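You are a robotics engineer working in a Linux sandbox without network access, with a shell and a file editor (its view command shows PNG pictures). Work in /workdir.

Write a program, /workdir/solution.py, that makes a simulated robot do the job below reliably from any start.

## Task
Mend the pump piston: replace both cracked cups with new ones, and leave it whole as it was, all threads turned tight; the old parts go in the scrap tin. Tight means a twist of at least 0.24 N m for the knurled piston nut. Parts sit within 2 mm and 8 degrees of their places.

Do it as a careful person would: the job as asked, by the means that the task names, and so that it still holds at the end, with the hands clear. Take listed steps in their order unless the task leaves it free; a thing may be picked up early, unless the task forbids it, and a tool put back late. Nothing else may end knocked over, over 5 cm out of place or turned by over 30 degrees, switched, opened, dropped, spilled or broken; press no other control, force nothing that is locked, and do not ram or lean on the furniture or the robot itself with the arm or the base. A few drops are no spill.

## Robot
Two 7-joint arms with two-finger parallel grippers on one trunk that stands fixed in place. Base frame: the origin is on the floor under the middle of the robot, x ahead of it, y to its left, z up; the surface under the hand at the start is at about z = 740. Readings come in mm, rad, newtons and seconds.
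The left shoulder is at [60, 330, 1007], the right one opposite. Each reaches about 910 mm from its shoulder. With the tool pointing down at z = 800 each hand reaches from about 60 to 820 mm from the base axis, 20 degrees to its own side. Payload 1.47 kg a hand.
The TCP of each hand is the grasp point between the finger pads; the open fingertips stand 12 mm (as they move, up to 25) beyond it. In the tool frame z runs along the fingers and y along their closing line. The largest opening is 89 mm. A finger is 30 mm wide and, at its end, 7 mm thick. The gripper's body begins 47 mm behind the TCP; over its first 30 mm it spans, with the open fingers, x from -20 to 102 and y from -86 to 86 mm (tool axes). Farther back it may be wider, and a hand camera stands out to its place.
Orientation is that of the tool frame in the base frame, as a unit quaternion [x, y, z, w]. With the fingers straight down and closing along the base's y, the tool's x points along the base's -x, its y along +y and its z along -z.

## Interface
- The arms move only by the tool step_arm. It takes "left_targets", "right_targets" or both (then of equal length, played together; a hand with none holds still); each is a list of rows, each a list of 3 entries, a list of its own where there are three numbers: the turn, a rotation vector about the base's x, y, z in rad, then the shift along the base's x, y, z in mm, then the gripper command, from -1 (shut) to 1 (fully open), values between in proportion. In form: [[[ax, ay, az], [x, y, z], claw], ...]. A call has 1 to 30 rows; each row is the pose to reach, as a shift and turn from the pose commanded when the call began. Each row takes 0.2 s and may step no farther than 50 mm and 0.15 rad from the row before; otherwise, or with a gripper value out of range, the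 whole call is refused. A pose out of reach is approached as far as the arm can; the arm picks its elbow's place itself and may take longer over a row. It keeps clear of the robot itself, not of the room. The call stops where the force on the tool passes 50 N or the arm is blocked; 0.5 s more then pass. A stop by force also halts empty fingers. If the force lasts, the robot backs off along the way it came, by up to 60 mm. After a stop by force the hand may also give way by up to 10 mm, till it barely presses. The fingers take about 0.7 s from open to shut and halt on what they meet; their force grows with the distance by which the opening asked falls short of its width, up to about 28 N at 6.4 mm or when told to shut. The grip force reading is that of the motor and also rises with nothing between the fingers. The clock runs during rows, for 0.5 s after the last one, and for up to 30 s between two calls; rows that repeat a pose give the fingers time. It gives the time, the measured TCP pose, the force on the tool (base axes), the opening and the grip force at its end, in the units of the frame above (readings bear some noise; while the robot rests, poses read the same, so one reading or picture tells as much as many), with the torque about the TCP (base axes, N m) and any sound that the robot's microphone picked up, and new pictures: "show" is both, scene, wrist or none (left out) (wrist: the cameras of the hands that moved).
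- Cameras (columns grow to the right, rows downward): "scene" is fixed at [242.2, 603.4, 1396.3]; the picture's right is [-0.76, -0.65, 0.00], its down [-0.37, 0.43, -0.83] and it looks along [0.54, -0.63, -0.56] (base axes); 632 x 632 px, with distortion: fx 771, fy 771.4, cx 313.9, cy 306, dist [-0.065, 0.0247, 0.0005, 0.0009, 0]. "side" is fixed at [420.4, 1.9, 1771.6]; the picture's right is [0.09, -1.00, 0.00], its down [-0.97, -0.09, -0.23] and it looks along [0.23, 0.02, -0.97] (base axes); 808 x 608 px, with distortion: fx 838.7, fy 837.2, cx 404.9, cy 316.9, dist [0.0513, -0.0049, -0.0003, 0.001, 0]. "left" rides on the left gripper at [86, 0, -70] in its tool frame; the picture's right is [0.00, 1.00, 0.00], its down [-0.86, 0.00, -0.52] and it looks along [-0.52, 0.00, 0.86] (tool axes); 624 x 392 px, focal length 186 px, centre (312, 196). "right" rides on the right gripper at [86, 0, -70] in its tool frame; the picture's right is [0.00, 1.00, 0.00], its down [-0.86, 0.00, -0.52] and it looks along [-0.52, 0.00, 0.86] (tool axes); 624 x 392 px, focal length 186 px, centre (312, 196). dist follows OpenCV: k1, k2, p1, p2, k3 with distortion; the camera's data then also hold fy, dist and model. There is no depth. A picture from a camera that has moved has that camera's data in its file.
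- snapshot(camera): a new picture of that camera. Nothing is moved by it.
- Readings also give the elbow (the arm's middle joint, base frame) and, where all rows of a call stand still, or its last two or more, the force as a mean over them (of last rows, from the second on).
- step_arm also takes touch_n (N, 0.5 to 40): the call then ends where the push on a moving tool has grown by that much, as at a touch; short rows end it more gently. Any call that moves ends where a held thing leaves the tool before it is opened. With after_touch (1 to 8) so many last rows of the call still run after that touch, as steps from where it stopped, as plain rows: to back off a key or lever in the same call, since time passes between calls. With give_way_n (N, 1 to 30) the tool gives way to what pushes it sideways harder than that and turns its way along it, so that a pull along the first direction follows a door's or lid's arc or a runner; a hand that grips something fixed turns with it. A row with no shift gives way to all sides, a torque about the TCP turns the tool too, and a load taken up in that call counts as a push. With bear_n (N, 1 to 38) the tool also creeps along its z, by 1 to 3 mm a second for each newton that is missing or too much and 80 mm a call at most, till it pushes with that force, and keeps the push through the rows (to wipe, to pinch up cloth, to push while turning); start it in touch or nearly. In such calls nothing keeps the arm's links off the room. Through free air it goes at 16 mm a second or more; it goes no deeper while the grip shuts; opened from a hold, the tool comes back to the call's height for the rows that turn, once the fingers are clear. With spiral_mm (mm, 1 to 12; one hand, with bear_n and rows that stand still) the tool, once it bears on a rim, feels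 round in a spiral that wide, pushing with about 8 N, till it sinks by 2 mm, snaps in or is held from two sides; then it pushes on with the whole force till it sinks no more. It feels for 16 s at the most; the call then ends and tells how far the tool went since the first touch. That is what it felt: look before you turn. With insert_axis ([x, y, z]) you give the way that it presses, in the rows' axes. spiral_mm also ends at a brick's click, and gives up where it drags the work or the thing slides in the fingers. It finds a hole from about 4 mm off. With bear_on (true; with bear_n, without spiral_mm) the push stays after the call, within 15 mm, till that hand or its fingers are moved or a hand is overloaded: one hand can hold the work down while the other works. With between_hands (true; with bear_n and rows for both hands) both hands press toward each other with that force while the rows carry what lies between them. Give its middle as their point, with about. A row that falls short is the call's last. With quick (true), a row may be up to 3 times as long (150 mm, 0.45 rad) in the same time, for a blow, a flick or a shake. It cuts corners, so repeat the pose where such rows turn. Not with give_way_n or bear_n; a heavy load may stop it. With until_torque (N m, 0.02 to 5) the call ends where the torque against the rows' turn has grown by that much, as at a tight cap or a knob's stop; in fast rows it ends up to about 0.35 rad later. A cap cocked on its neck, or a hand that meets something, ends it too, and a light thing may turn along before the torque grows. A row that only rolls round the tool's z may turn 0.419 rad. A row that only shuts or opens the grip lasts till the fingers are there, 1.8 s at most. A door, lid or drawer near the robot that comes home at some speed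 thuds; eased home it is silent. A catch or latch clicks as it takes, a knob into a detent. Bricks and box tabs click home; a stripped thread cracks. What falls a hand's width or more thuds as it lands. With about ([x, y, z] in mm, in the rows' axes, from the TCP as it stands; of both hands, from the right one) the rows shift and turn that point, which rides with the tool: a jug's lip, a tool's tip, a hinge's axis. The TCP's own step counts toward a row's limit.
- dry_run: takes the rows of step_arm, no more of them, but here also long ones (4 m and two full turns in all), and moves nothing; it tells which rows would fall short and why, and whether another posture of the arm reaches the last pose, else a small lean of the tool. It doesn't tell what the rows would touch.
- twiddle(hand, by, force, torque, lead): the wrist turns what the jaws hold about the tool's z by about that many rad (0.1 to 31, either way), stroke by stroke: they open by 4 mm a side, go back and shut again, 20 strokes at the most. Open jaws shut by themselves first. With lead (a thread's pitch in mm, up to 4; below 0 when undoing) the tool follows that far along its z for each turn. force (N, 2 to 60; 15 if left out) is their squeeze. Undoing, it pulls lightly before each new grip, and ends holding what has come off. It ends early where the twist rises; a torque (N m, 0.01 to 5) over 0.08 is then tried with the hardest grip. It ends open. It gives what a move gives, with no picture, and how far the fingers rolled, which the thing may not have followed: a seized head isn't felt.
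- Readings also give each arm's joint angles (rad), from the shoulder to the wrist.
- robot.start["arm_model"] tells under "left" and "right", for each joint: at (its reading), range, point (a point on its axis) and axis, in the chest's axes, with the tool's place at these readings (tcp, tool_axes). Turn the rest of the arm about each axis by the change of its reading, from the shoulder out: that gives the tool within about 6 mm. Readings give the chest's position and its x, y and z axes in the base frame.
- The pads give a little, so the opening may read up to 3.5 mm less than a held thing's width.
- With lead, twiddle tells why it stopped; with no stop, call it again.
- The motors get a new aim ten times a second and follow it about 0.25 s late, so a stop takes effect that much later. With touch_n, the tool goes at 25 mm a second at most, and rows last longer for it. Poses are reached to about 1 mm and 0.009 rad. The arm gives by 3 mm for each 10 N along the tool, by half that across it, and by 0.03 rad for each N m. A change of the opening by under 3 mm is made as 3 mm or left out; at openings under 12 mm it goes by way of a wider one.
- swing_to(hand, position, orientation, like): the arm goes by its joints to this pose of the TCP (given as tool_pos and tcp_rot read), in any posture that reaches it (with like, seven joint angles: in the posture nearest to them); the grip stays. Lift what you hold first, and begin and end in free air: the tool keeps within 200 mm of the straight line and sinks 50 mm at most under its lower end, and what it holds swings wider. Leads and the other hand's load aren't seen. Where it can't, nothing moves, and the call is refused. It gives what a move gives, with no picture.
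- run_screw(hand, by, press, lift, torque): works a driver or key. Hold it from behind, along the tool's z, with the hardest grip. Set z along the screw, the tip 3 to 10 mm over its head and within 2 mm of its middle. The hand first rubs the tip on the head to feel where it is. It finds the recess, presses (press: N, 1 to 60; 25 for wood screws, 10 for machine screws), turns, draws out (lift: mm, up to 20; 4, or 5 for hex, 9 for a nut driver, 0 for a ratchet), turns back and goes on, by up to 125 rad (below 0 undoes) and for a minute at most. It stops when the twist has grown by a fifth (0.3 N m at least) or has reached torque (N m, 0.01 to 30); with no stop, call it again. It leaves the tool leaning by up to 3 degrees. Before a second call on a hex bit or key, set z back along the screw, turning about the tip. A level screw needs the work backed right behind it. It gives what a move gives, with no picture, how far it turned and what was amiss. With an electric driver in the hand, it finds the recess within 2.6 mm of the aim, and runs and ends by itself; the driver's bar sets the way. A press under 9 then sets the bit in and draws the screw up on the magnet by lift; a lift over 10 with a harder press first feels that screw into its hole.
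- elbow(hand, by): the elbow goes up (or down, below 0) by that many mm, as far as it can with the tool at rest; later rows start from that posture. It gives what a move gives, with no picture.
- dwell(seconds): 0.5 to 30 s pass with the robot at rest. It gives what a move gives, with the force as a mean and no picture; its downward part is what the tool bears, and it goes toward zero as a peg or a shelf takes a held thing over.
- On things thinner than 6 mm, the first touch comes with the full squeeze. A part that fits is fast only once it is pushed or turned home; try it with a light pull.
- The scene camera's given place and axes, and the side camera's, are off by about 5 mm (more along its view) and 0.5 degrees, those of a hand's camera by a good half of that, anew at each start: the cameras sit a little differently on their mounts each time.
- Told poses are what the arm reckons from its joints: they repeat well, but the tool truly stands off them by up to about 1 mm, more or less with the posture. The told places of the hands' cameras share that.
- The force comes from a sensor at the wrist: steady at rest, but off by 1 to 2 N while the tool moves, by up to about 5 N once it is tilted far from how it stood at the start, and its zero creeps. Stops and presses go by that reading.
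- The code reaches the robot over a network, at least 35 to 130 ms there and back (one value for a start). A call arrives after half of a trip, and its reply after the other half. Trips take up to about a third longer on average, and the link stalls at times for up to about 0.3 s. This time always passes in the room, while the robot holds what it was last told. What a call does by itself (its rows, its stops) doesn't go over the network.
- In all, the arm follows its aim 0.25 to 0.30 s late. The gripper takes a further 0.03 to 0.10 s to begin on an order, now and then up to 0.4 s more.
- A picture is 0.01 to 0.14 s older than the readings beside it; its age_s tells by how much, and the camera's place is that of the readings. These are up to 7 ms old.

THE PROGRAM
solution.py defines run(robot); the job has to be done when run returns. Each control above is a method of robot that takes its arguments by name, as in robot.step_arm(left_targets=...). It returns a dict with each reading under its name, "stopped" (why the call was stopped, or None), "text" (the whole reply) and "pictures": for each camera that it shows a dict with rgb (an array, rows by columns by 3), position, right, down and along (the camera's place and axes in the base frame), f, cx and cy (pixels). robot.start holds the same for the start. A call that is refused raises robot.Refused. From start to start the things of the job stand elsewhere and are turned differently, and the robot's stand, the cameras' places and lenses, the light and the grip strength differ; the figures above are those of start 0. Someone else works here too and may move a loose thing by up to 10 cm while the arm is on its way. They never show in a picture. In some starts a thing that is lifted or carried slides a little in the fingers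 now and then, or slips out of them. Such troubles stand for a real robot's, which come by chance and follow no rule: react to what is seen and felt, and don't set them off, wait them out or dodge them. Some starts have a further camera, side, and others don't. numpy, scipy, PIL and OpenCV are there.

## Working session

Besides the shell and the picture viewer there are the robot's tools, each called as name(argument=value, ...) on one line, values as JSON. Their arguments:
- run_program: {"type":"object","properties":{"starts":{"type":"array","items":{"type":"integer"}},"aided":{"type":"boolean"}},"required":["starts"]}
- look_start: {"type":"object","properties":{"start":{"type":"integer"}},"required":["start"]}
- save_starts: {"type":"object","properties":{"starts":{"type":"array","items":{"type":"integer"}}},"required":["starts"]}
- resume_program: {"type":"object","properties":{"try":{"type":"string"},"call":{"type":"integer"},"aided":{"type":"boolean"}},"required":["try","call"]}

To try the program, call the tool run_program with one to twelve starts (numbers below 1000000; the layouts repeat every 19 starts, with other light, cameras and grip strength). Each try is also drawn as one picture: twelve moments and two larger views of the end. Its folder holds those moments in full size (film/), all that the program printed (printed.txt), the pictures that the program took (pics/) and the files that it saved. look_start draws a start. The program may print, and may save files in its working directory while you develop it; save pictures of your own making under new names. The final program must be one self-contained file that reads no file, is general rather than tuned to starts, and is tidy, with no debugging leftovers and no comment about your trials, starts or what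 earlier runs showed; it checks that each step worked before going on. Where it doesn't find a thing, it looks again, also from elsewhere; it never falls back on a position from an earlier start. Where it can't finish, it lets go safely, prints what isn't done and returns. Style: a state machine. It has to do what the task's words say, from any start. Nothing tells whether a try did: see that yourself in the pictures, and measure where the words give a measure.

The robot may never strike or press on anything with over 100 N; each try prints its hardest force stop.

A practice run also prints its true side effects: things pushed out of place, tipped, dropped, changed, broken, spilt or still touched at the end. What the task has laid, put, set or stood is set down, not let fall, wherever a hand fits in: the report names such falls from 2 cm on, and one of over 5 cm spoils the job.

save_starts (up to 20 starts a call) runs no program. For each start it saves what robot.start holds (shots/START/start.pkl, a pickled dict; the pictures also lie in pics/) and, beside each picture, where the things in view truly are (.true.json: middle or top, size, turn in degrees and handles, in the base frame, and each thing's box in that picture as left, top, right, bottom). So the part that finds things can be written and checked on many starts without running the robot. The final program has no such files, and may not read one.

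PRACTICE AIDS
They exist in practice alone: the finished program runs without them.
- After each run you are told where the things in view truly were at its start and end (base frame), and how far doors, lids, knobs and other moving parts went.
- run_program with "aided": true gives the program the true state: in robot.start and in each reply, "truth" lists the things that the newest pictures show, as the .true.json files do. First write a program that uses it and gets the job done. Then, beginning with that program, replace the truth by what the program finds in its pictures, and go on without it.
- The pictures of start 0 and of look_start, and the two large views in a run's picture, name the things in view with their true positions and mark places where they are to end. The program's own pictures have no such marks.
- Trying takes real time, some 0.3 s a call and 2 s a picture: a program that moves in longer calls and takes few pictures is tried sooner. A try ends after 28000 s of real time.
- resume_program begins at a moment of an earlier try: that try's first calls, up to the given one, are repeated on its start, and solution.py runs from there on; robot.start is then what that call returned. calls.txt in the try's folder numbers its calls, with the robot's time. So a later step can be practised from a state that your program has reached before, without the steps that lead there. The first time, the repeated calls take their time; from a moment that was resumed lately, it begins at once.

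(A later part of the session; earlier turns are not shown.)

run_program(starts=[0,1,2,5,8,12,14,18], aided=true)

```text
start 0: the program ran to its end; ended at 67 s after 50 calls; force stops 0; side effects: none; picture: runs/007_start0/film.png
truly, at the start (base frame, mm): new cup middle [670.0, 232.0, 747.0], turned -161.0 degrees; piston spacer middle [650.0, 40.0, 830.0], turned -90.0 degrees; new cup middle [770.0, 41.0, 747.0], turned 67.0 degrees; piston follower middle [650.0, 40.0, 857.0], turned -90.0 degrees; knurled piston nut middle [650.0, 40.0, 876.0], turned -90.0 degrees; cracked cup middle [650.0, 40.0, 822.0], turned -90.0 degrees; cracked cup middle [650.0, 40.0, 849.0], turned -90.0 degrees; scrap top [730.0, -190.0, 744.0], turned -90.0 degrees
truly, at the end (base frame, mm): new cup middle [670.0, 232.0, 747.0], turned -161.0 degrees; piston spacer middle [650.0, 40.0, 830.0], turned -90.0 degrees; new cup middle [770.0, 41.0, 747.0], turned 67.0 degrees; piston follower middle [650.0, 40.0, 857.0], turned -90.0 degrees; knurled piston nut middle [650.0, 40.0, 876.0], turned -90.0 degrees; cracked cup middle [650.0, 40.0, 822.0], turned -90.0 degrees; cracked cup middle [650.0, 40.0, 849.0], turned -90.0 degrees; scrap top [730.0, -190.0, 744.0], turned -90.0 degrees; piston leaflet middle [940.0, 62.0, 873.0], turned -94.0 degrees
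grip    t=44.2 p=[650.5, 39.7, 895.0] e=[0.5, -0.3, 0.0] er=[2, -2, 1] F=[-0.9, -0.4, 0.3] T=[0.29, -0.06, -0.1] gap=36.1 gf=27.9 j7=-2.653 el=1190.0 
open    t=45.6 p=[650.5, 39.7, 895.0] e=[0.5, -0.3, 0.0] er=[2, -2, 3] F=[-0.6, -0.4, -0.1] T=[0.07, -0.1, 0.0] gap=88.8 gf=0.1 j7=-2.653 el=1190.0 
        t=46.8 p=[649.8, 39.8, 944.7] e=[-0.2, -0.2, -0.3] er=[2, -2, 3] F=[-0.5, -0.5, -0.4] T=[0.09, -0.07, 0.0] gap=88.8 gf=0.2 j7=-2.646 el=1195.2 
        t=50.7 p=[301.3, 329.4, 999.8] e=[1.3, -0.6, -0.2] er=[0, -2, -1] F=[-0.3, -0.3, -0.3] T=[0.04, -0.04, 0.0] gap=88.8 gf=0.0 j7=-2.573 el=1231.9 
        t=54.2 p=[669.8, 232.8, 950.4] e=[-0.2, 0.8, 0.4] er=[-4, 2, -4] F=[-0.2, -0.3, -0.2] T=[0.05, -0.03, -0.01] gap=88.8 gf=0.1 j7=-2.896 el=1231.9 
        t=56.9 p=[670.6, 231.8, 795.7] e=[0.6, -0.2, 0.7] er=[2, 0, -2] F=[-0.5, -0.3, -0.2] T=[0.06, -0.07, 0.0] gap=88.8 gf=0.1 j7=-2.932 el=1195.0 
        t=58.3 p=[670.1, 231.9, 765.8] e=[0.1, -0.1, -0.2] er=[2, 0, -2] F=[-0.2, -0.2, -0.3] T=[0.03, -0.04, -0.01] gap=59.6 gf=0.1 j7=-2.936 el=1183.1 
g54     t=59.4 p=[670.1, 231.7, 765.9] e=[0.1, -0.3, -0.1] er=[2, 0, -2] F=[-0.5, -0.3, 0.1] T=[0.05, -0.09, -0.01] gap=53.6 gf=0.0 j7=-2.936 el=1183.1 
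g50.5   t=60.5 p=[670.1, 231.8, 765.9] e=[0.1, -0.2, -0.1] er=[2, 0, -2] F=[-0.5, -0.4, -0.1] T=[0.08, -0.07, 0.0] gap=51.3 gf=0.9 j7=-2.936 el=1183.1 
g47     t=62.4 p=[670.1, 231.8, 766.3] e=[0.1, -0.2, 0.3] er=[2, 0, -2] F=[-0.4, -0.3, -0.1] T=[0.06, -0.08, -0.01] gap=49.2 gf=6.7 j7=-2.936 el=1183.1 
g43.5   t=64.2 p=[670.4, 231.6, 766.3] e=[0.4, -0.4, 0.3] er=[2, 0, -2] F=[-0.2, -0.3, 0.2] T=[0.04, -0.04, -0.01] gap=48.1 gf=15.2 j7=-2.936 el=1183.1 
        t=65.6 p=[670.3, 231.6, 766.2] e=[0.3, -0.4, 0.2] er=[2, 0, -2] F=[-0.5, -0.3, -0.1] T=[0.05, -0.08, 0.0] gap=88.8 gf=0.0 j7=-2.936 el=1183.1 
        t=67.3 p=[669.6, 231.9, 949.6] e=[-0.4, -0.1, -0.4] er=[2, 0, -2] F=[-0.6, -0.1, -0.4] T=[0.02, -0.09, 0.01] gap=88.8 gf=0.1 j7=-2.885 el=1232.0

start 1: the program ran to its end; ended at 62 s after 50 calls; force stops 0; side effects: none; picture: runs/007_start1/film.png
truly, at the start (base frame, mm): new cup middle [704.0, 320.0, 747.0], turned -51.0 degrees; piston spacer middle [650.0, -10.0, 830.0], turned -90.0 degrees; new cup middle [753.0, 186.0, 747.0], turned 132.0 degrees; piston follower middle [650.0, -10.0, 857.0], turned -90.0 degrees; knurled piston nut middle [650.0, -10.0, 876.0], turned -90.0 degrees; cracked cup middle [650.0, -10.0, 822.0], turned -90.0 degrees; cracked cup middle [650.0, -10.0, 849.0], turned -90.0 degrees; scrap top [730.0, -240.0, 744.0], turned -90.0 degrees
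truly, at the end (base frame, mm): new cup middle [704.0, 320.0, 747.0], turned -51.0 degrees; piston spacer middle [650.0, -10.0, 830.0], turned -90.0 degrees; new cup middle [753.0, 186.0, 747.0], turned 132.0 degrees; piston follower middle [650.0, -10.0, 857.0], turned -90.0 degrees; knurled piston nut middle [650.0, -10.0, 876.0], turned -90.0 degrees; cracked cup middle [650.0, -10.0, 822.0], turned -90.0 degrees; cracked cup middle [650.0, -10.0, 849.0], turned -90.0 degrees; scrap top [730.0, -240.0, 744.0], turned -90.0 degrees; pump barrel middle [1010.0, 470.0, 890.0], turned -90.0 degrees; piston leaflet middle [1030.0, 61.0, 873.0], turned -92.0 degrees
grip    t=42.1 p=[650.2, -9.4, 895.2] e=[0.2, 0.6, 0.2] er=[2, 2, -1] F=[2.0, 3.0, 0.3] T=[0.19, 0.01, 0.04] gap=35.9 gf=27.6 j7=-2.758 el=1169.0 
open    t=43.4 p=[650.0, -10.3, 895.3] e=[0.0, -0.3, 0.3] er=[0, 2, -5] F=[0.2, 0.2, 0.1] T=[-0.03, 0.04, 0.0] gap=88.8 gf=0.0 j7=-2.754 el=1169.0 
        t=44.4 p=[649.7, -10.7, 944.5] e=[-0.3, -0.7, -0.5] er=[0, 2, -5] F=[0.5, -0.4, 0.0] T=[0.05, 0.07, 0.0] gap=88.8 gf=0.1 j7=-2.735 el=1172.9 
        t=47.6 p=[299.7, -330.1, 999.3] e=[-0.3, -0.1, -0.7] er=[0, -2, -1] F=[0.7, -0.2, 0.2] T=[0.02, 0.11, 0.0] gap=88.8 gf=0.1 j7=-2.393 el=1214.0 
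        t=50.6 p=[704.0, 319.7, 949.9] e=[0.0, -0.3, -0.1] er=[2, 2, 4] F=[0.2, -0.2, -0.3] T=[0.03, 0.02, -0.01] gap=88.8 gf=0.0 j7=-2.429 el=1167.9 
        t=52.4 p=[704.0, 320.1, 794.7] e=[0.0, 0.1, -0.3] er=[2, 0, 4] F=[0.2, -0.1, 0.0] T=[0.01, 0.02, -0.01] gap=88.8 gf=0.1 j7=-2.347 el=1124.0 
        t=53.6 p=[704.1, 320.2, 765.8] e=[0.1, 0.2, -0.2] er=[2, 0, -4] F=[0.2, 0.1, -0.1] T=[-0.01, 0.04, -0.01] gap=59.9 gf=0.1 j7=-2.344 el=1110.9 
g54     t=54.7 p=[704.1, 320.2, 765.8] e=[0.1, 0.2, -0.2] er=[2, 0, -4] F=[0.2, 0.0, 0.0] T=[-0.01, 0.04, 0.0] gap=54.0 gf=0.0 j7=-2.342 el=1110.9 
g50.5   t=56.1 p=[704.1, 320.3, 765.8] e=[0.1, 0.3, -0.2] er=[2, 0, -4] F=[0.1, 0.0, 0.1] T=[-0.01, 0.02, 0.0] gap=51.3 gf=0.6 j7=-2.342 el=1110.9 
g47     t=57.9 p=[704.1, 320.2, 766.3] e=[0.1, 0.2, 0.3] er=[2, 0, -4] F=[0.2, 0.0, 0.1] T=[0.0, 0.02, 0.0] gap=49.1 gf=6.6 j7=-2.342 el=1111.2 
g43.5   t=59.4 p=[703.9, 320.3, 766.5] e=[-0.1, 0.3, 0.5] er=[2, 0, -4] F=[0.2, -0.1, 2.2] T=[0.05, 0.06, -0.01] gap=48.1 gf=13.9 j7=-2.342 el=1110.9 
        t=60.8 p=[703.7, 320.4, 766.0] e=[-0.3, 0.4, 0.0] er=[2, 0, -4] F=[0.2, 0.1, 0.1] T=[-0.01, 0.03, -0.01] gap=88.8 gf=0.1 j7=-2.342 el=1110.9 
        t=62.4 p=[703.4, 319.9, 949.7] e=[-0.6, -0.1, -0.3] er=[2, 2, -4] F=[0.1, 0.2, -0.9] T=[-0.04, 0.01, -0.01] gap=88.8 gf=0.0 j7=-2.436 el=1168.9

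start 2: the program ran to its end; ended at 66 s after 50 calls; force stops 0; side effects: none; picture: runs/007_start2/film.png
truly, at the start (base frame, mm): new cup middle [477.0, 23.0, 747.0], turned -108.0 degrees; piston spacer middle [600.0, -10.0, 830.0], turned -90.0 degrees; new cup middle [599.0, 219.0, 747.0], turned -17.0 degrees; piston follower middle [600.0, -10.0, 857.0], turned -90.0 degrees; knurled piston nut middle [600.0, -10.0, 876.0], turned -90.0 degrees; cracked cup middle [600.0, -10.0, 822.0], turned -90.0 degrees; cracked cup middle [600.0, -10.0, 849.0], turned -90.0 degrees; scrap top [680.0, -240.0, 744.0], turned -90.0 degrees
truly, at the end (base frame, mm): new cup middle [478.0, 24.0, 747.0], turned -108.0 degrees; piston spacer middle [600.0, -10.0, 830.0], turned -90.0 degrees; new cup middle [599.0, 219.0, 747.0], turned -17.0 degrees; piston follower middle [600.0, -10.0, 857.0], turned -90.0 degrees; knurled piston nut middle [600.0, -10.0, 876.0], turned -90.0 degrees; cracked cup middle [600.0, -10.0, 822.0], turned -90.0 degrees; cracked cup middle [600.0, -10.0, 849.0], turned -90.0 degrees; scrap top [680.0, -240.0, 744.0], turned -90.0 degrees; scrap tin middle [680.0, -240.0, 755.0], turned -90.0 degrees
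grip    t=43.6 p=[599.5, -9.7, 895.2] e=[-0.5, 0.3, 0.2] er=[-4, 2, -3] F=[-3.0, 0.4, 1.3] T=[-0.25, 0.09, 0.02] gap=36.0 gf=27.9 j7=-2.819 el=1207.9 
open    t=45.0 p=[600.2, -10.2, 894.8] e=[0.2, -0.2, -0.2] er=[-4, 2, -3] F=[0.3, -0.1, 0.1] T=[0.01, 0.06, 0.0] gap=88.8 gf=0.0 j7=-2.817 el=1207.9 
        t=46.0 p=[599.5, -9.9, 944.7] e=[-0.5, 0.1, -0.3] er=[-6, 2, -3] F=[-0.1, 0.0, 0.1] T=[0.0, -0.01, 0.0] gap=88.8 gf=0.0 j7=-2.793 el=1216.0 
        t=49.2 p=[299.3, -329.5, 999.7] e=[-0.7, 0.5, -0.3] er=[2, 0, 1] F=[0.4, 0.0, 0.3] T=[-0.01, 0.05, 0.0] gap=88.8 gf=0.1 j7=-2.302 el=1199.8 
        t=52.5 p=[477.4, 23.6, 950.8] e=[0.4, 0.6, 0.8] er=[2, 2, 3] F=[0.0, -0.1, 0.0] T=[0.01, -0.01, -0.02] gap=88.5 gf=0.0 j7=-2.845 el=1286.0 
        t=55.2 p=[476.7, 22.6, 795.1] e=[-0.3, -0.4, 0.1] er=[4, 1, 3] F=[0.1, 0.1, 0.0] T=[-0.01, 0.01, -0.01] gap=88.5 gf=0.0 j7=-2.937 el=1253.0 
        t=56.5 p=[476.8, 23.3, 766.1] e=[-0.2, 0.3, 0.1] er=[4, 1, 3] F=[0.2, -0.1, 0.2] T=[-0.01, 0.02, -0.01] gap=60.3 gf=0.1 j7=-2.957 el=1241.9 
g54     t=57.6 p=[476.8, 23.3, 766.2] e=[-0.2, 0.3, 0.2] er=[4, 1, 3] F=[0.0, 0.1, 0.0] T=[-0.03, 0.01, -0.01] gap=53.7 gf=0.1 j7=-2.957 el=1241.9 
g50.5   t=59.2 p=[476.8, 23.3, 766.3] e=[-0.2, 0.3, 0.3] er=[4, 1, 3] F=[0.1, 0.1, 0.3] T=[-0.04, 0.02, -0.01] gap=51.3 gf=1.6 j7=-2.957 el=1241.9 
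g47     t=61.0 p=[477.0, 23.2, 766.6] e=[0.0, 0.2, 0.6] er=[4, 1, 3] F=[-0.1, 0.1, 2.3] T=[0.02, 0.0, -0.02] gap=49.5 gf=6.8 j7=-2.957 el=1241.9 
g43.5   t=62.7 p=[477.2, 23.1, 766.8] e=[0.2, 0.1, 0.8] er=[4, -1, 3] F=[-0.2, 0.3, 3.1] T=[0.03, -0.01, 0.0] gap=48.0 gf=14.1 j7=-2.955 el=1241.9 
        t=64.1 p=[476.8, 23.4, 766.5] e=[-0.2, 0.4, 0.5] er=[4, 1, 3] F=[0.2, 0.0, 0.0] T=[0.0, 0.03, -0.01] gap=88.8 gf=0.1 j7=-2.955 el=1241.9 
        t=65.8 p=[476.9, 23.1, 950.3] e=[-0.1, 0.1, 0.3] er=[4, 1, 1] F=[0.2, 0.2, 0.2] T=[-0.04, 0.03, 0.0] gap=88.8 gf=0.0 j7=-2.836 el=1286.1

start 5: the program ran to its end; ended at 63 s after 50 calls; force stops 0; side effects: none; picture: runs/007_start5/film.png
truly, at the start (base frame, mm): new cup middle [713.0, -174.0, 747.0], turned -175.0 degrees; piston spacer middle [600.0, -110.0, 830.0], turned -90.0 degrees; new cup middle [509.0, 58.0, 747.0], turned 154.0 degrees; piston follower middle [600.0, -110.0, 857.0], turned -90.0 degrees; knurled piston nut middle [600.0, -110.0, 876.0], turned -90.0 degrees; cracked cup middle [600.0, -110.0, 822.0], turned -90.0 degrees; cracked cup middle [600.0, -110.0, 849.0], turned -90.0 degrees; scrap top [680.0, -340.0, 744.0], turned -90.0 degrees
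truly, at the end (base frame, mm): new cup middle [713.0, -174.0, 747.0], turned -175.0 degrees; piston spacer middle [600.0, -110.0, 830.0], turned -90.0 degrees; new cup middle [509.0, 58.0, 747.0], turned 154.0 degrees; piston follower middle [600.0, -110.0, 857.0], turned -90.0 degrees; knurled piston nut middle [600.0, -110.0, 876.0], turned -90.0 degrees; cracked cup middle [600.0, -110.0, 822.0], turned -90.0 degrees; cracked cup middle [600.0, -110.0, 849.0], turned -90.0 degrees; scrap top [680.0, -340.0, 744.0], turned -90.0 degrees
grip    t=42.7 p=[599.7, -109.4, 895.2] e=[-0.3, 0.6, 0.2] er=[2, 0, -1] F=[0.0, 0.0, -0.1] T=[-0.08, -0.01, -0.18] gap=35.5 gf=27.7 j7=-2.85 el=1238.1 
open    t=44.1 p=[599.7, -109.4, 895.1] e=[-0.3, 0.6, 0.1] er=[2, 0, -1] F=[0.0, -0.2, -0.7] T=[0.03, 0.01, -0.01] gap=88.8 gf=0.1 j7=-2.85 el=1238.1 
        t=45.2 p=[599.8, -110.2, 945.5] e=[-0.2, -0.2, 0.5] er=[2, 0, -1] F=[0.2, 0.5, -0.9] T=[-0.08, 0.03, -0.03] gap=88.8 gf=0.1 j7=-2.829 el=1246.8 
        t=47.9 p=[300.2, -329.9, 999.3] e=[0.2, 0.1, -0.7] er=[-1, -6, 1] F=[-0.1, 0.8, -0.5] T=[-0.12, 0.0, 0.0] gap=88.8 gf=0.1 j7=-2.297 el=1199.1 
        t=51.2 p=[508.9, 58.9, 951.1] e=[-0.1, 0.9, 1.1] er=[2, -2, 1] F=[0.2, -0.4, 0.2] T=[0.08, 0.03, 0.0] gap=88.8 gf=0.2 j7=-2.824 el=1283.9 
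        t=53.8 p=[509.8, 58.0, 795.3] e=[0.8, 0.0, 0.3] er=[2, -2, 1] F=[0.3, 0.2, 0.2] T=[-0.03, 0.05, 0.0] gap=88.8 gf=0.0 j7=-2.861 el=1252.0 
        t=55.2 p=[509.7, 57.9, 766.1] e=[0.7, -0.1, 0.1] er=[2, -2, 3] F=[0.2, -0.4, 0.3] T=[0.07, 0.03, 0.0] gap=60.0 gf=0.0 j7=-2.866 el=1241.1 
g54     t=56.2 p=[509.6, 57.9, 766.1] e=[0.6, -0.1, 0.1] er=[2, -2, 1] F=[0.2, -0.3, 0.4] T=[0.06, 0.03, 0.0] gap=54.1 gf=0.1 j7=-2.866 el=1241.1 
g50.5   t=57.2 p=[509.7, 57.9, 766.2] e=[0.7, -0.1, 0.2] er=[2, -2, 1] F=[0.1, -0.3, 0.4] T=[0.07, 0.02, 0.0] gap=51.2 gf=1.0 j7=-2.866 el=1241.1 
g47     t=59.0 p=[509.7, 58.0, 766.6] e=[0.7, 0.0, 0.6] er=[2, -2, 3] F=[0.2, 0.1, 0.8] T=[0.0, 0.02, -0.01] gap=49.6 gf=7.4 j7=-2.883 el=1241.0 
g43.5   t=60.2 p=[509.9, 57.9, 766.9] e=[0.9, -0.1, 0.9] er=[2, -2, 1] F=[0.1, 0.2, 1.3] T=[-0.03, 0.03, -0.01] gap=48.0 gf=16.8 j7=-2.883 el=1241.0 
        t=61.6 p=[509.7, 58.2, 766.5] e=[0.7, 0.2, 0.5] er=[2, -2, 3] F=[-0.2, -0.2, 0.1] T=[0.04, -0.04, 0.0] gap=88.8 gf=0.0 j7=-2.883 el=1241.0 
        t=63.3 p=[508.8, 58.5, 950.5] e=[-0.2, 0.5, 0.5] er=[2, -2, 1] F=[-0.1, 0.0, -0.3] T=[0.01, -0.01, 0.0] gap=88.8 gf=0.1 j7=-2.815 el=1284.0

start 8: the program ran to its end; ended at 63 s after 50 calls; force stops 0; side effects: none; picture: runs/007_start8/film.png
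truly, at the start (base frame, mm): new cup middle [598.0, 103.0, 747.0], turned -174.0 degrees; piston spacer middle [650.0, -60.0, 830.0], turned -90.0 degrees; new cup middle [688.0, 84.0, 747.0], turned 155.0 degrees; piston follower middle [650.0, -60.0, 857.0], turned -90.0 degrees; knurled piston nut middle [650.0, -60.0, 876.0], turned -90.0 degrees; cracked cup middle [650.0, -60.0, 822.0], turned -90.0 degrees; cracked cup middle [650.0, -60.0, 849.0], turned -90.0 degrees; scrap top [730.0, -290.0, 744.0], turned -90.0 degrees
truly, at the end (base frame, mm): new cup middle [599.0, 103.0, 747.0], turned -174.0 degrees; piston spacer middle [650.0, -60.0, 830.0], turned -90.0 degrees; new cup middle [688.0, 84.0, 747.0], turned 155.0 degrees; piston follower middle [650.0, -60.0, 857.0], turned -90.0 degrees; knurled piston nut middle [650.0, -60.0, 876.0], turned -90.0 degrees; cracked cup middle [650.0, -60.0, 822.0], turned -90.0 degrees; cracked cup middle [650.0, -60.0, 849.0], turned -90.0 degrees; scrap top [730.0, -290.0, 744.0], turned -90.0 degrees; piston leaflet middle [917.0, -149.0, 873.0], turned -90.0 degrees
grip    t=41.6 p=[649.8, -59.7, 895.1] e=[-0.2, 0.3, 0.1] er=[-2, 2, -4] F=[0.6, 0.0, -0.1] T=[0.1, 0.08, -0.18] gap=35.5 gf=27.7 j7=-2.784 el=1191.9 
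open    t=42.9 p=[649.9, -59.8, 895.1] e=[-0.1, 0.2, 0.1] er=[-2, 2, -6] F=[0.5, -0.2, 0.1] T=[0.03, 0.07, 0.0] gap=88.8 gf=0.0 j7=-2.784 el=1191.9 
        t=44.1 p=[649.9, -60.0, 945.4] e=[-0.1, 0.0, 0.4] er=[-2, 2, -6] F=[0.1, 0.3, 0.3] T=[-0.04, 0.03, 0.0] gap=88.8 gf=0.0 j7=-2.763 el=1198.0 
        t=47.3 p=[299.7, -329.9, 999.2] e=[-0.3, 0.1, -0.8] er=[-1, -6, -1] F=[0.1, -0.6, 0.0] T=[0.09, 0.01, 0.02] gap=88.8 gf=0.1 j7=-2.368 el=1210.1 
        t=50.7 p=[598.0, 103.2, 951.1] e=[0.0, 0.2, 1.1] er=[0, 0, 2] F=[-0.1, -0.1, 0.4] T=[0.0, 0.0, -0.01] gap=88.8 gf=0.1 j7=-3.046 el=1242.0 
        t=53.3 p=[598.1, 103.5, 794.9] e=[0.1, 0.5, -0.1] er=[0, 0, 2] F=[-0.3, -0.2, 0.2] T=[0.03, -0.03, 0.0] gap=88.8 gf=0.0 j7=-3.061 el=1210.0 
        t=54.5 p=[597.8, 103.0, 765.9] e=[-0.2, 0.0, -0.1] er=[0, 0, 2] F=[-0.1, -0.1, 0.0] T=[0.02, 0.0, 0.0] gap=60.0 gf=0.1 j7=-3.056 el=1200.0 
g54     t=55.5 p=[598.0, 103.0, 766.2] e=[0.0, 0.0, 0.2] er=[0, 0, 2] F=[-0.2, -0.2, 0.4] T=[0.02, -0.02, -0.01] gap=54.1 gf=0.1 j7=-3.058 el=1200.0 
g50.5   t=57.0 p=[598.0, 103.0, 766.2] e=[0.0, 0.0, 0.2] er=[0, 0, 2] F=[-0.1, -0.1, 0.5] T=[0.02, 0.0, 0.0] gap=51.2 gf=0.6 j7=-3.058 el=1200.0 
g47     t=58.6 p=[598.0, 103.1, 766.7] e=[0.0, 0.1, 0.7] er=[0, 0, 2] F=[-0.2, -0.1, 0.5] T=[0.0, -0.02, 0.0] gap=49.6 gf=6.3 j7=-3.056 el=1200.0 
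g43.5   t=59.5 p=[598.2, 103.0, 767.0] e=[0.2, 0.0, 1.0] er=[0, 0, 2] F=[-0.4, -0.1, 2.4] T=[0.04, 0.0, -0.01] gap=48.0 gf=14.3 j7=-3.056 el=1200.0 
        t=60.9 p=[597.8, 103.1, 766.5] e=[-0.2, 0.1, 0.5] er=[0, 0, 2] F=[-0.1, -0.1, 0.3] T=[0.02, -0.02, 0.01] gap=88.3 gf=0.1 j7=-3.056 el=1200.0 
        t=62.5 p=[597.5, 103.5, 950.6] e=[-0.5, 0.5, 0.6] er=[0, 0, 2] F=[-0.4, 0.1, 0.2] T=[-0.01, -0.05, -0.01] gap=88.3 gf=0.0 j7=-2.902 el=1253.8

start 12: the program ran to its end; ended at 64 s after 50 calls; force stops 0; side effects: none; picture: runs/007_start12/film.png
truly, at the start (base frame, mm): new cup middle [525.0, 136.0, 747.0], turned 21.0 degrees; piston spacer middle [600.0, -10.0, 830.0], turned -90.0 degrees; new cup middle [634.0, 161.0, 747.0], turned 17.0 degrees; piston follower middle [600.0, -10.0, 857.0], turned -90.0 degrees; knurled piston nut middle [600.0, -10.0, 876.0], turned -90.0 degrees; cracked cup middle [600.0, -10.0, 822.0], turned -90.0 degrees; cracked cup middle [600.0, -10.0, 849.0], turned -90.0 degrees; scrap top [680.0, -240.0, 744.0], turned -90.0 degrees; scrap tin middle [680.0, -240.0, 755.0], turned -90.0 degrees
truly, at the end (base frame, mm): new cup middle [526.0, 136.0, 747.0], turned 21.0 degrees; piston spacer middle [600.0, -10.0, 830.0], turned -90.0 degrees; new cup middle [634.0, 161.0, 747.0], turned 17.0 degrees; piston follower middle [600.0, -10.0, 857.0], turned -90.0 degrees; knurled piston nut middle [600.0, -10.0, 876.0], turned -90.0 degrees; cracked cup middle [600.0, -10.0, 822.0], turned -90.0 degrees; cracked cup middle [600.0, -10.0, 849.0], turned -90.0 degrees; scrap top [680.0, -240.0, 744.0], turned -90.0 degrees; piston leaflet middle [919.0, -54.0, 873.0], turned -98.0 degrees
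grip    t=43.3 p=[600.2, -9.5, 894.8] e=[0.2, 0.5, -0.2] er=[-4, 2, -1] F=[-1.0, 1.9, 0.0] T=[0.0, 0.04, 0.05] gap=36.0 gf=27.6 j7=-2.854 el=1204.1 
open    t=44.8 p=[600.7, -10.3, 895.0] e=[0.7, -0.3, 0.0] er=[-4, 0, 5] F=[0.0, 0.1, 0.1] T=[0.0, -0.01, -0.01] gap=88.7 gf=0.0 j7=-2.859 el=1204.1 
        t=45.8 p=[599.6, -10.4, 945.4] e=[-0.4, -0.4, 0.4] er=[-4, 0, 5] F=[0.2, -0.1, -0.2] T=[0.01, 0.04, 0.0] gap=88.7 gf=0.1 j7=-2.847 el=1211.8 
        t=49.0 p=[299.8, -330.3, 999.3] e=[-0.2, -0.3, -0.7] er=[-1, -6, 3] F=[0.1, -0.1, -0.1] T=[0.01, 0.01, 0.0] gap=88.7 gf=0.0 j7=-2.25 el=1190.1 
        t=51.5 p=[525.7, 135.5, 950.0] e=[0.7, -0.5, 0.0] er=[4, 4, 0] F=[-0.1, -0.1, -0.2] T=[0.01, -0.01, 0.0] gap=88.7 gf=0.1 j7=-2.892 el=1288.0 
        t=53.3 p=[525.2, 136.0, 794.7] e=[0.2, 0.0, -0.3] er=[2, 0, 0] F=[0.1, 0.1, -0.2] T=[-0.01, 0.03, -0.01] gap=88.7 gf=0.0 j7=-3.033 el=1255.0 
        t=54.7 p=[524.4, 136.2, 766.3] e=[-0.6, 0.2, 0.3] er=[2, 0, 0] F=[0.0, -0.1, 0.1] T=[0.02, 0.0, 0.01] gap=59.6 gf=0.1 j7=-3.023 el=1245.9 
g54     t=55.7 p=[524.4, 136.2, 766.4] e=[-0.6, 0.2, 0.4] er=[2, 0, 0] F=[0.0, -0.1, 0.0] T=[0.02, -0.01, 0.01] gap=53.6 gf=0.0 j7=-3.023 el=1245.9 
g50.5   t=57.3 p=[524.4, 136.3, 766.4] e=[-0.6, 0.3, 0.4] er=[2, 0, 0] F=[0.0, 0.0, -0.2] T=[0.0, -0.01, 0.01] gap=50.8 gf=0.5 j7=-3.023 el=1245.9 
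g47     t=59.0 p=[524.6, 136.2, 766.3] e=[-0.4, 0.2, 0.3] er=[2, -2, 0] F=[0.2, 0.1, 1.1] T=[0.02, 0.03, 0.0] gap=48.8 gf=3.7 j7=-3.023 el=1245.9 
g43.5   t=60.7 p=[524.5, 136.2, 766.5] e=[-0.5, 0.2, 0.5] er=[2, 0, 0] F=[-0.1, -0.1, 0.1] T=[0.01, -0.02, 0.0] gap=47.5 gf=12.0 j7=-3.021 el=1245.9 
        t=62.1 p=[524.5, 136.2, 766.5] e=[-0.5, 0.2, 0.5] er=[2, 0, 0] F=[0.2, 0.1, 0.0] T=[-0.01, 0.02, 0.0] gap=88.7 gf=0.1 j7=-3.021 el=1245.9 
        t=63.8 p=[524.3, 136.5, 949.9] e=[-0.7, 0.5, -0.1] er=[2, -2, 0] F=[-0.1, 0.0, -0.4] T=[0.01, -0.02, 0.0] gap=88.7 gf=0.1 j7=-2.84 el=1291.1

start 14: the program ran to its end; ended at 59 s after 50 calls; force stops 0; side effects: none; picture: runs/007_start14/film.png
truly, at the start (base frame, mm): new cup middle [692.0, 59.0, 747.0], turned -92.0 degrees; piston spacer middle [600.0, 90.0, 830.0], turned -90.0 degrees; new cup middle [446.0, 231.0, 747.0], turned -40.0 degrees; piston follower middle [600.0, 90.0, 857.0], turned -90.0 degrees; knurled piston nut middle [600.0, 90.0, 876.0], turned -90.0 degrees; cracked cup middle [600.0, 90.0, 822.0], turned -90.0 degrees; cracked cup middle [600.0, 90.0, 849.0], turned -90.0 degrees; scrap top [680.0, -140.0, 744.0], turned -90.0 degrees; scrap tin middle [680.0, -140.0, 755.0], turned -90.0 degrees
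truly, at the end (base frame, mm): new cup middle [692.0, 59.0, 747.0], turned -92.0 degrees; piston spacer middle [600.0, 90.0, 830.0], turned -90.0 degrees; new cup middle [446.0, 231.0, 747.0], turned -40.0 degrees; piston follower middle [600.0, 90.0, 857.0], turned -90.0 degrees; knurled piston nut middle [600.0, 90.0, 876.0], turned -90.0 degrees; cracked cup middle [600.0, 90.0, 822.0], turned -90.0 degrees; cracked cup middle [600.0, 90.0, 849.0], turned -90.0 degrees; scrap top [680.0, -140.0, 744.0], turned -90.0 degrees
grip    t=40.1 p=[599.8, 89.9, 895.3] e=[-0.2, -0.1, 0.3] er=[0, -2, 3] F=[0.0, 0.1, 0.0] T=[-0.1, 0.01, 0.17] gap=35.7 gf=27.7 j7=-2.784 el=1239.0 
open    t=41.4 p=[599.8, 89.9, 895.3] e=[-0.2, -0.1, 0.3] er=[-2, -2, 3] F=[-0.1, 0.0, 0.0] T=[0.0, -0.01, 0.0] gap=88.8 gf=0.0 j7=-2.784 el=1239.0 
        t=42.4 p=[600.1, 90.5, 945.1] e=[0.1, 0.5, 0.1] er=[0, -2, 5] F=[-0.1, 0.2, -0.4] T=[-0.02, -0.02, -0.01] gap=88.8 gf=0.0 j7=-2.758 el=1247.9 
        t=45.8 p=[300.6, 329.4, 1000.8] e=[0.6, -0.6, 0.8] er=[0, 2, 1] F=[-0.1, -0.1, 0.2] T=[0.02, -0.01, 0.0] gap=88.8 gf=0.2 j7=-2.391 el=1214.0 
        t=48.1 p=[445.5, 230.8, 950.0] e=[-0.5, -0.2, 0.0] er=[2, -4, 4] F=[0.1, -0.1, -0.1] T=[0.02, 0.01, 0.0] gap=88.8 gf=0.0 j7=-2.63 el=1299.9 
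        t=50.7 p=[446.3, 230.3, 795.0] e=[0.3, -0.7, 0.0] er=[2, -4, 2] F=[-0.3, 0.0, 0.3] T=[0.0, -0.05, 0.0] gap=88.8 gf=0.1 j7=-2.883 el=1293.0 
        t=51.8 p=[445.7, 230.5, 766.2] e=[-0.3, -0.5, 0.2] er=[2, -4, 2] F=[0.0, -0.1, 0.2] T=[0.03, 0.0, 0.0] gap=60.1 gf=0.1 j7=-3.0 el=1284.1 
g54     t=52.8 p=[445.7, 230.5, 766.2] e=[-0.3, -0.5, 0.2] er=[2, -4, 2] F=[0.2, -0.3, 0.0] T=[0.05, 0.03, 0.0] gap=54.0 gf=0.2 j7=-3.0 el=1284.1 
g50.5   t=54.2 p=[445.7, 230.5, 766.2] e=[-0.3, -0.5, 0.2] er=[2, -4, 2] F=[0.0, 0.0, 0.3] T=[0.02, 0.0, 0.0] gap=51.2 gf=0.6 j7=-3.0 el=1284.1 
g47     t=55.2 p=[445.8, 230.5, 766.6] e=[-0.2, -0.5, 0.6] er=[2, -4, 2] F=[0.0, 0.0, 1.5] T=[0.02, 0.02, 0.0] gap=49.1 gf=6.2 j7=-2.998 el=1283.9 
g43.5   t=56.2 p=[446.1, 230.4, 766.9] e=[0.1, -0.6, 0.9] er=[2, -4, 2] F=[-0.5, 0.5, 3.3] T=[-0.03, 0.02, 0.0] gap=48.1 gf=12.8 j7=-2.997 el=1283.9 
        t=57.5 p=[445.5, 230.9, 765.5] e=[-0.5, -0.1, -0.5] er=[4, -2, 4] F=[-0.2, -0.2, 0.1] T=[0.03, -0.02, 0.0] gap=88.8 gf=0.1 j7=-3.0 el=1283.2 
        t=59.0 p=[445.6, 231.2, 950.1] e=[-0.4, 0.2, 0.1] er=[-4, 0, 4] F=[0.0, -0.2, 0.2] T=[0.05, -0.01, 0.0] gap=88.8 gf=0.0 j7=-2.634 el=1300.3

start 18: the program ran to its end; ended at 62 s after 50 calls; force stops 0; side effects: none; picture: runs/007_start18/film.png
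truly, at the start (base frame, mm): new cup middle [705.0, -2.0, 747.0], turned -129.0 degrees; piston spacer middle [600.0, 90.0, 830.0], turned -90.0 degrees; new cup middle [678.0, 268.0, 747.0], turned 78.0 degrees; piston follower middle [600.0, 90.0, 857.0], turned -90.0 degrees; knurled piston nut middle [600.0, 90.0, 876.0], turned -90.0 degrees; cracked cup middle [600.0, 90.0, 822.0], turned -90.0 degrees; cracked cup middle [600.0, 90.0, 849.0], turned -90.0 degrees; scrap top [680.0, -140.0, 744.0], turned -90.0 degrees
truly, at the end (base frame, mm): new cup middle [705.0, -2.0, 747.0], turned -129.0 degrees; piston spacer middle [600.0, 90.0, 830.0], turned -90.0 degrees; new cup middle [678.0, 267.0, 747.0], turned 78.0 degrees; piston follower middle [600.0, 90.0, 857.0], turned -90.0 degrees; knurled piston nut middle [600.0, 90.0, 876.0], turned -90.0 degrees; cracked cup middle [600.0, 90.0, 822.0], turned -90.0 degrees; cracked cup middle [600.0, 90.0, 849.0], turned -90.0 degrees; scrap top [680.0, -140.0, 744.0], turned -90.0 degrees; piston leaflet middle [915.0, 69.0, 873.0], turned -76.0 degrees; pump barrel middle [960.0, 570.0, 890.0], turned -90.0 degrees
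grip    t=42.4 p=[599.8, 89.9, 895.1] e=[-0.2, -0.1, 0.1] er=[0, -2, 3] F=[0.1, 0.1, 0.0] T=[-0.01, 0.03, -0.06] gap=35.5 gf=28.0 j7=-2.925 el=1223.2 
open    t=44.2 p=[600.1, 89.6, 895.3] e=[0.1, -0.4, 0.3] er=[2, -2, 3] F=[0.0, 0.0, -0.1] T=[0.01, -0.01, 0.0] gap=88.8 gf=0.1 j7=-2.923 el=1222.9 
        t=45.2 p=[600.2, 90.1, 945.1] e=[0.2, 0.1, 0.1] er=[0, -2, 3] F=[0.0, 0.1, -0.2] T=[-0.01, 0.0, 0.0] gap=88.8 gf=0.0 j7=-2.899 el=1232.0 
        t=48.6 p=[300.3, 329.8, 1001.9] e=[0.3, -0.2, 1.9] er=[-3, -5, -1] F=[-0.1, -0.1, 0.0] T=[0.01, -0.03, -0.01] gap=88.8 gf=0.0 j7=-2.199 el=1181.0 
        t=51.3 p=[678.9, 267.9, 952.4] e=[0.9, -0.1, 2.4] er=[-2, 4, 0] F=[0.0, 0.1, 0.2] T=[-0.03, -0.02, 0.0] gap=88.8 gf=0.0 j7=-2.459 el=1198.1 
        t=53.1 p=[678.6, 267.7, 796.1] e=[0.6, -0.3, 1.1] er=[-2, 2, 0] F=[-0.1, -0.1, -0.2] T=[0.02, -0.02, 0.0] gap=88.8 gf=0.1 j7=-2.367 el=1153.0 
        t=55.3 p=[678.4, 267.2, 766.4] e=[0.4, -0.8, 0.4] er=[-2, 2, 0] F=[0.0, 0.0, -0.1] T=[0.0, -0.01, 0.0] gap=60.0 gf=0.1 j7=-2.346 el=1138.9 
g54     t=56.1 p=[678.4, 267.2, 766.3] e=[0.4, -0.8, 0.3] er=[-2, 2, 0] F=[0.0, 0.0, 0.0] T=[0.0, -0.01, 0.0] gap=54.0 gf=0.1 j7=-2.346 el=1138.9 
g50.5   t=57.1 p=[678.4, 267.1, 766.8] e=[0.4, -0.9, 0.8] er=[-2, 2, 0] F=[-0.4, 0.1, 1.2] T=[0.02, 0.0, 0.0] gap=48.8 gf=20.9 j7=-2.346 el=1139.0 
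g47     t=57.9 p=[678.3, 267.2, 766.8] e=[0.3, -0.8, 0.8] er=[-2, 2, 0] F=[-0.1, 0.1, 0.0] T=[-0.01, -0.02, 0.0] gap=49.2 gf=6.6 j7=-2.347 el=1139.0 stopped in row 1 (left hand): the held thing left the tool; the commanded pose is now the measured one
g43.5   t=58.8 p=[678.5, 267.3, 766.8] e=[0.2, 0.1, 0.0] er=[0, 0, 0] F=[0.0, 0.1, 0.5] T=[-0.01, -0.01, 0.0] gap=48.0 gf=11.2 j7=-2.347 el=1139.0 
        t=60.2 p=[678.4, 267.3, 766.7] e=[0.1, 0.1, -0.1] er=[0, 0, 0] F=[0.0, 0.1, -0.1] T=[-0.01, -0.01, 0.0] gap=88.8 gf=0.0 j7=-2.347 el=1139.0 
        t=61.8 p=[677.3, 268.5, 949.7] e=[-0.7, 0.5, -0.3] er=[-2, 2, 0] F=[0.1, 0.4, -0.2] T=[-0.04, 0.01, -0.01] gap=88.8 gf=0.1 j7=-2.44 el=1196.0
```

```bash
cd /workdir; for d in $(ls -d runs/* | tail -8); do echo $d; sed 's/, /,/g; s/ er=\[[^]]*\]//; s/ j7=.* el=[0-9.]*//' $d/printed.txt | grep '^g' | cut -c1-150; done
```

```text
runs/007_start0
grip    t=44.2 p=[650.5,39.7,895.0] e=[0.5,-0.3,0.0] F=[-0.9,-0.4,0.3] T=[0.29,-0.06,-0.1] gap=36.1 gf=27.9 
g54     t=59.4 p=[670.1,231.7,765.9] e=[0.1,-0.3,-0.1] F=[-0.5,-0.3,0.1] T=[0.05,-0.09,-0.01] gap=53.6 gf=0.0 
g50.5   t=60.5 p=[670.1,231.8,765.9] e=[0.1,-0.2,-0.1] F=[-0.5,-0.4,-0.1] T=[0.08,-0.07,0.0] gap=51.3 gf=0.9 
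g47     t=62.4 p=[670.1,231.8,766.3] e=[0.1,-0.2,0.3] F=[-0.4,-0.3,-0.1] T=[0.06,-0.08,-0.01] gap=49.2 gf=6.7 
g43.5   t=64.2 p=[670.4,231.6,766.3] e=[0.4,-0.4,0.3] F=[-0.2,-0.3,0.2] T=[0.04,-0.04,-0.01] gap=48.1 gf=15.2 
runs/007_start1
grip    t=42.1 p=[650.2,-9.4,895.2] e=[0.2,0.6,0.2] F=[2.0,3.0,0.3] T=[0.19,0.01,0.04] gap=35.9 gf=27.6 
g54     t=54.7 p=[704.1,320.2,765.8] e=[0.1,0.2,-0.2] F=[0.2,0.0,0.0] T=[-0.01,0.04,0.0] gap=54.0 gf=0.0 
g50.5   t=56.1 p=[704.1,320.3,765.8] e=[0.1,0.3,-0.2] F=[0.1,0.0,0.1] T=[-0.01,0.02,0.0] gap=51.3 gf=0.6 
g47     t=57.9 p=[704.1,320.2,766.3] e=[0.1,0.2,0.3] F=[0.2,0.0,0.1] T=[0.0,0.02,0.0] gap=49.1 gf=6.6 
g43.5   t=59.4 p=[703.9,320.3,766.5] e=[-0.1,0.3,0.5] F=[0.2,-0.1,2.2] T=[0.05,0.06,-0.01] gap=48.1 gf=13.9 
runs/007_start12
grip    t=43.3 p=[600.2,-9.5,894.8] e=[0.2,0.5,-0.2] F=[-1.0,1.9,0.0] T=[0.0,0.04,0.05] gap=36.0 gf=27.6 
g54     t=55.7 p=[524.4,136.2,766.4] e=[-0.6,0.2,0.4] F=[0.0,-0.1,0.0] T=[0.02,-0.01,0.01] gap=53.6 gf=0.0 
g50.5   t=57.3 p=[524.4,136.3,766.4] e=[-0.6,0.3,0.4] F=[0.0,0.0,-0.2] T=[0.0,-0.01,0.01] gap=50.8 gf=0.5 
g47     t=59.0 p=[524.6,136.2,766.3] e=[-0.4,0.2,0.3] F=[0.2,0.1,1.1] T=[0.02,0.03,0.0] gap=48.8 gf=3.7 
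g43.5   t=60.7 p=[524.5,136.2,766.5] e=[-0.5,0.2,0.5] F=[-0.1,-0.1,0.1] T=[0.01,-0.02,0.0] gap=47.5 gf=12.0 
runs/007_start14
grip    t=40.1 p=[599.8,89.9,895.3] e=[-0.2,-0.1,0.3] F=[0.0,0.1,0.0] T=[-0.1,0.01,0.17] gap=35.7 gf=27.7 
g54     t=52.8 p=[445.7,230.5,766.2] e=[-0.3,-0.5,0.2] F=[0.2,-0.3,0.0] T=[0.05,0.03,0.0] gap=54.0 gf=0.2 
g50.5   t=54.2 p=[445.7,230.5,766.2] e=[-0.3,-0.5,0.2] F=[0.0,0.0,0.3] T=[0.02,0.0,0.0] gap=51.2 gf=0.6 
g47     t=55.2 p=[445.8,230.5,766.6] e=[-0.2,-0.5,0.6] F=[0.0,0.0,1.5] T=[0.02,0.02,0.0] gap=49.1 gf=6.2 
g43.5   t=56.2 p=[446.1,230.4,766.9] e=[0.1,-0.6,0.9] F=[-0.5,0.5,3.3] T=[-0.03,0.02,0.0] gap=48.1 gf=12.8 
runs/007_start18
grip    t=42.4 p=[599.8,89.9,895.1] e=[-0.2,-0.1,0.1] F=[0.1,0.1,0.0] T=[-0.01,0.03,-0.06] gap=35.5 gf=28.0 
g54     t=56.1 p=[678.4,267.2,766.3] e=[0.4,-0.8,0.3] F=[0.0,0.0,0.0] T=[0.0,-0.01,0.0] gap=54.0 gf=0.1 
g50.5   t=57.1 p=[678.4,267.1,766.8] e=[0.4,-0.9,0.8] F=[-0.4,0.1,1.2] T=[0.02,0.0,0.0] gap=48.8 gf=20.9 
g47     t=57.9 p=[678.3,267.2,766.8] e=[0.3,-0.8,0.8] F=[-0.1,0.1,0.0] T=[-0.01,-0.02,0.0] gap=49.2 gf=6.6 stopped in row 1 (left hand): the held thin
g43.5   t=58.8 p=[678.5,267.3,766.8] e=[0.2,0.1,0.0] F=[0.0,0.1,0.5] T=[-0.01,-0.01,0.0] gap=48.0 gf=11.2 
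runs/007_start2
grip    t=43.6 p=[599.5,-9.7,895.2] e=[-0.5,0.3,0.2] F=[-3.0,0.4,1.3] T=[-0.25,0.09,0.02] gap=36.0 gf=27.9 
g54     t=57.6 p=[476.8,23.3,766.2] e=[-0.2,0.3,0.2] F=[0.0,0.1,0.0] T=[-0.03,0.01,-0.01] gap=53.7 gf=0.1 
g50.5   t=59.2 p=[476.8,23.3,766.3] e=[-0.2,0.3,0.3] F=[0.1,0.1,0.3] T=[-0.04,0.02,-0.01] gap=51.3 gf=1.6 
g47     t=61.0 p=[477.0,23.2,766.6] e=[0.0,0.2,0.6] F=[-0.1,0.1,2.3] T=[0.02,0.0,-0.02] gap=49.5 gf=6.8 
g43.5   t=62.7 p=[477.2,23.1,766.8] e=[0.2,0.1,0.8] F=[-0.2,0.3,3.1] T=[0.03,-0.01,0.0] gap=48.0 gf=14.1 
runs/007_start5
grip    t=42.7 p=[599.7,-109.4,895.2] e=[-0.3,0.6,0.2] F=[0.0,0.0,-0.1] T=[-0.08,-0.01,-0.18] gap=35.5 gf=27.7 
g54     t=56.2 p=[509.6,57.9,766.1] e=[0.6,-0.1,0.1] F=[0.2,-0.3,0.4] T=[0.06,0.03,0.0] gap=54.1 gf=0.1 
g50.5   t=57.2 p=[509.7,57.9,766.2] e=[0.7,-0.1,0.2] F=[0.1,-0.3,0.4] T=[0.07,0.02,0.0] gap=51.2 gf=1.0 
g47     t=59.0 p=[509.7,58.0,766.6] e=[0.7,0.0,0.6] F=[0.2,0.1,0.8] T=[0.0,0.02,-0.01] gap=49.6 gf=7.4 
g43.5   t=60.2 p=[509.9,57.9,766.9] e=[0.9,-0.1,0.9] F=[0.1,0.2,1.3] T=[-0.03,0.03,-0.01] gap=48.0 gf=16.8 
runs/007_start8
grip    t=41.6 p=[649.8,-59.7,895.1] e=[-0.2,0.3,0.1] F=[0.6,0.0,-0.1] T=[0.1,0.08,-0.18] gap=35.5 gf=27.7 
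g54     t=55.5 p=[598.0,103.0,766.2] e=[0.0,0.0,0.2] F=[-0.2,-0.2,0.4] T=[0.02,-0.02,-0.01] gap=54.1 gf=0.1 
g50.5   t=57.0 p=[598.0,103.0,766.2] e=[0.0,0.0,0.2] F=[-0.1,-0.1,0.5] T=[0.02,0.0,0.0] gap=51.2 gf=0.6 
g47     t=58.6 p=[598.0,103.1,766.7] e=[0.0,0.1,0.7] F=[-0.2,-0.1,0.5] T=[0.0,-0.02,0.0] gap=49.6 gf=6.3 
g43.5   t=59.5 p=[598.2,103.0,767.0] e=[0.2,0.0,1.0] F=[-0.4,-0.1,2.4] T=[0.04,0.0,-0.01] gap=48.0 gf=14.3 
```

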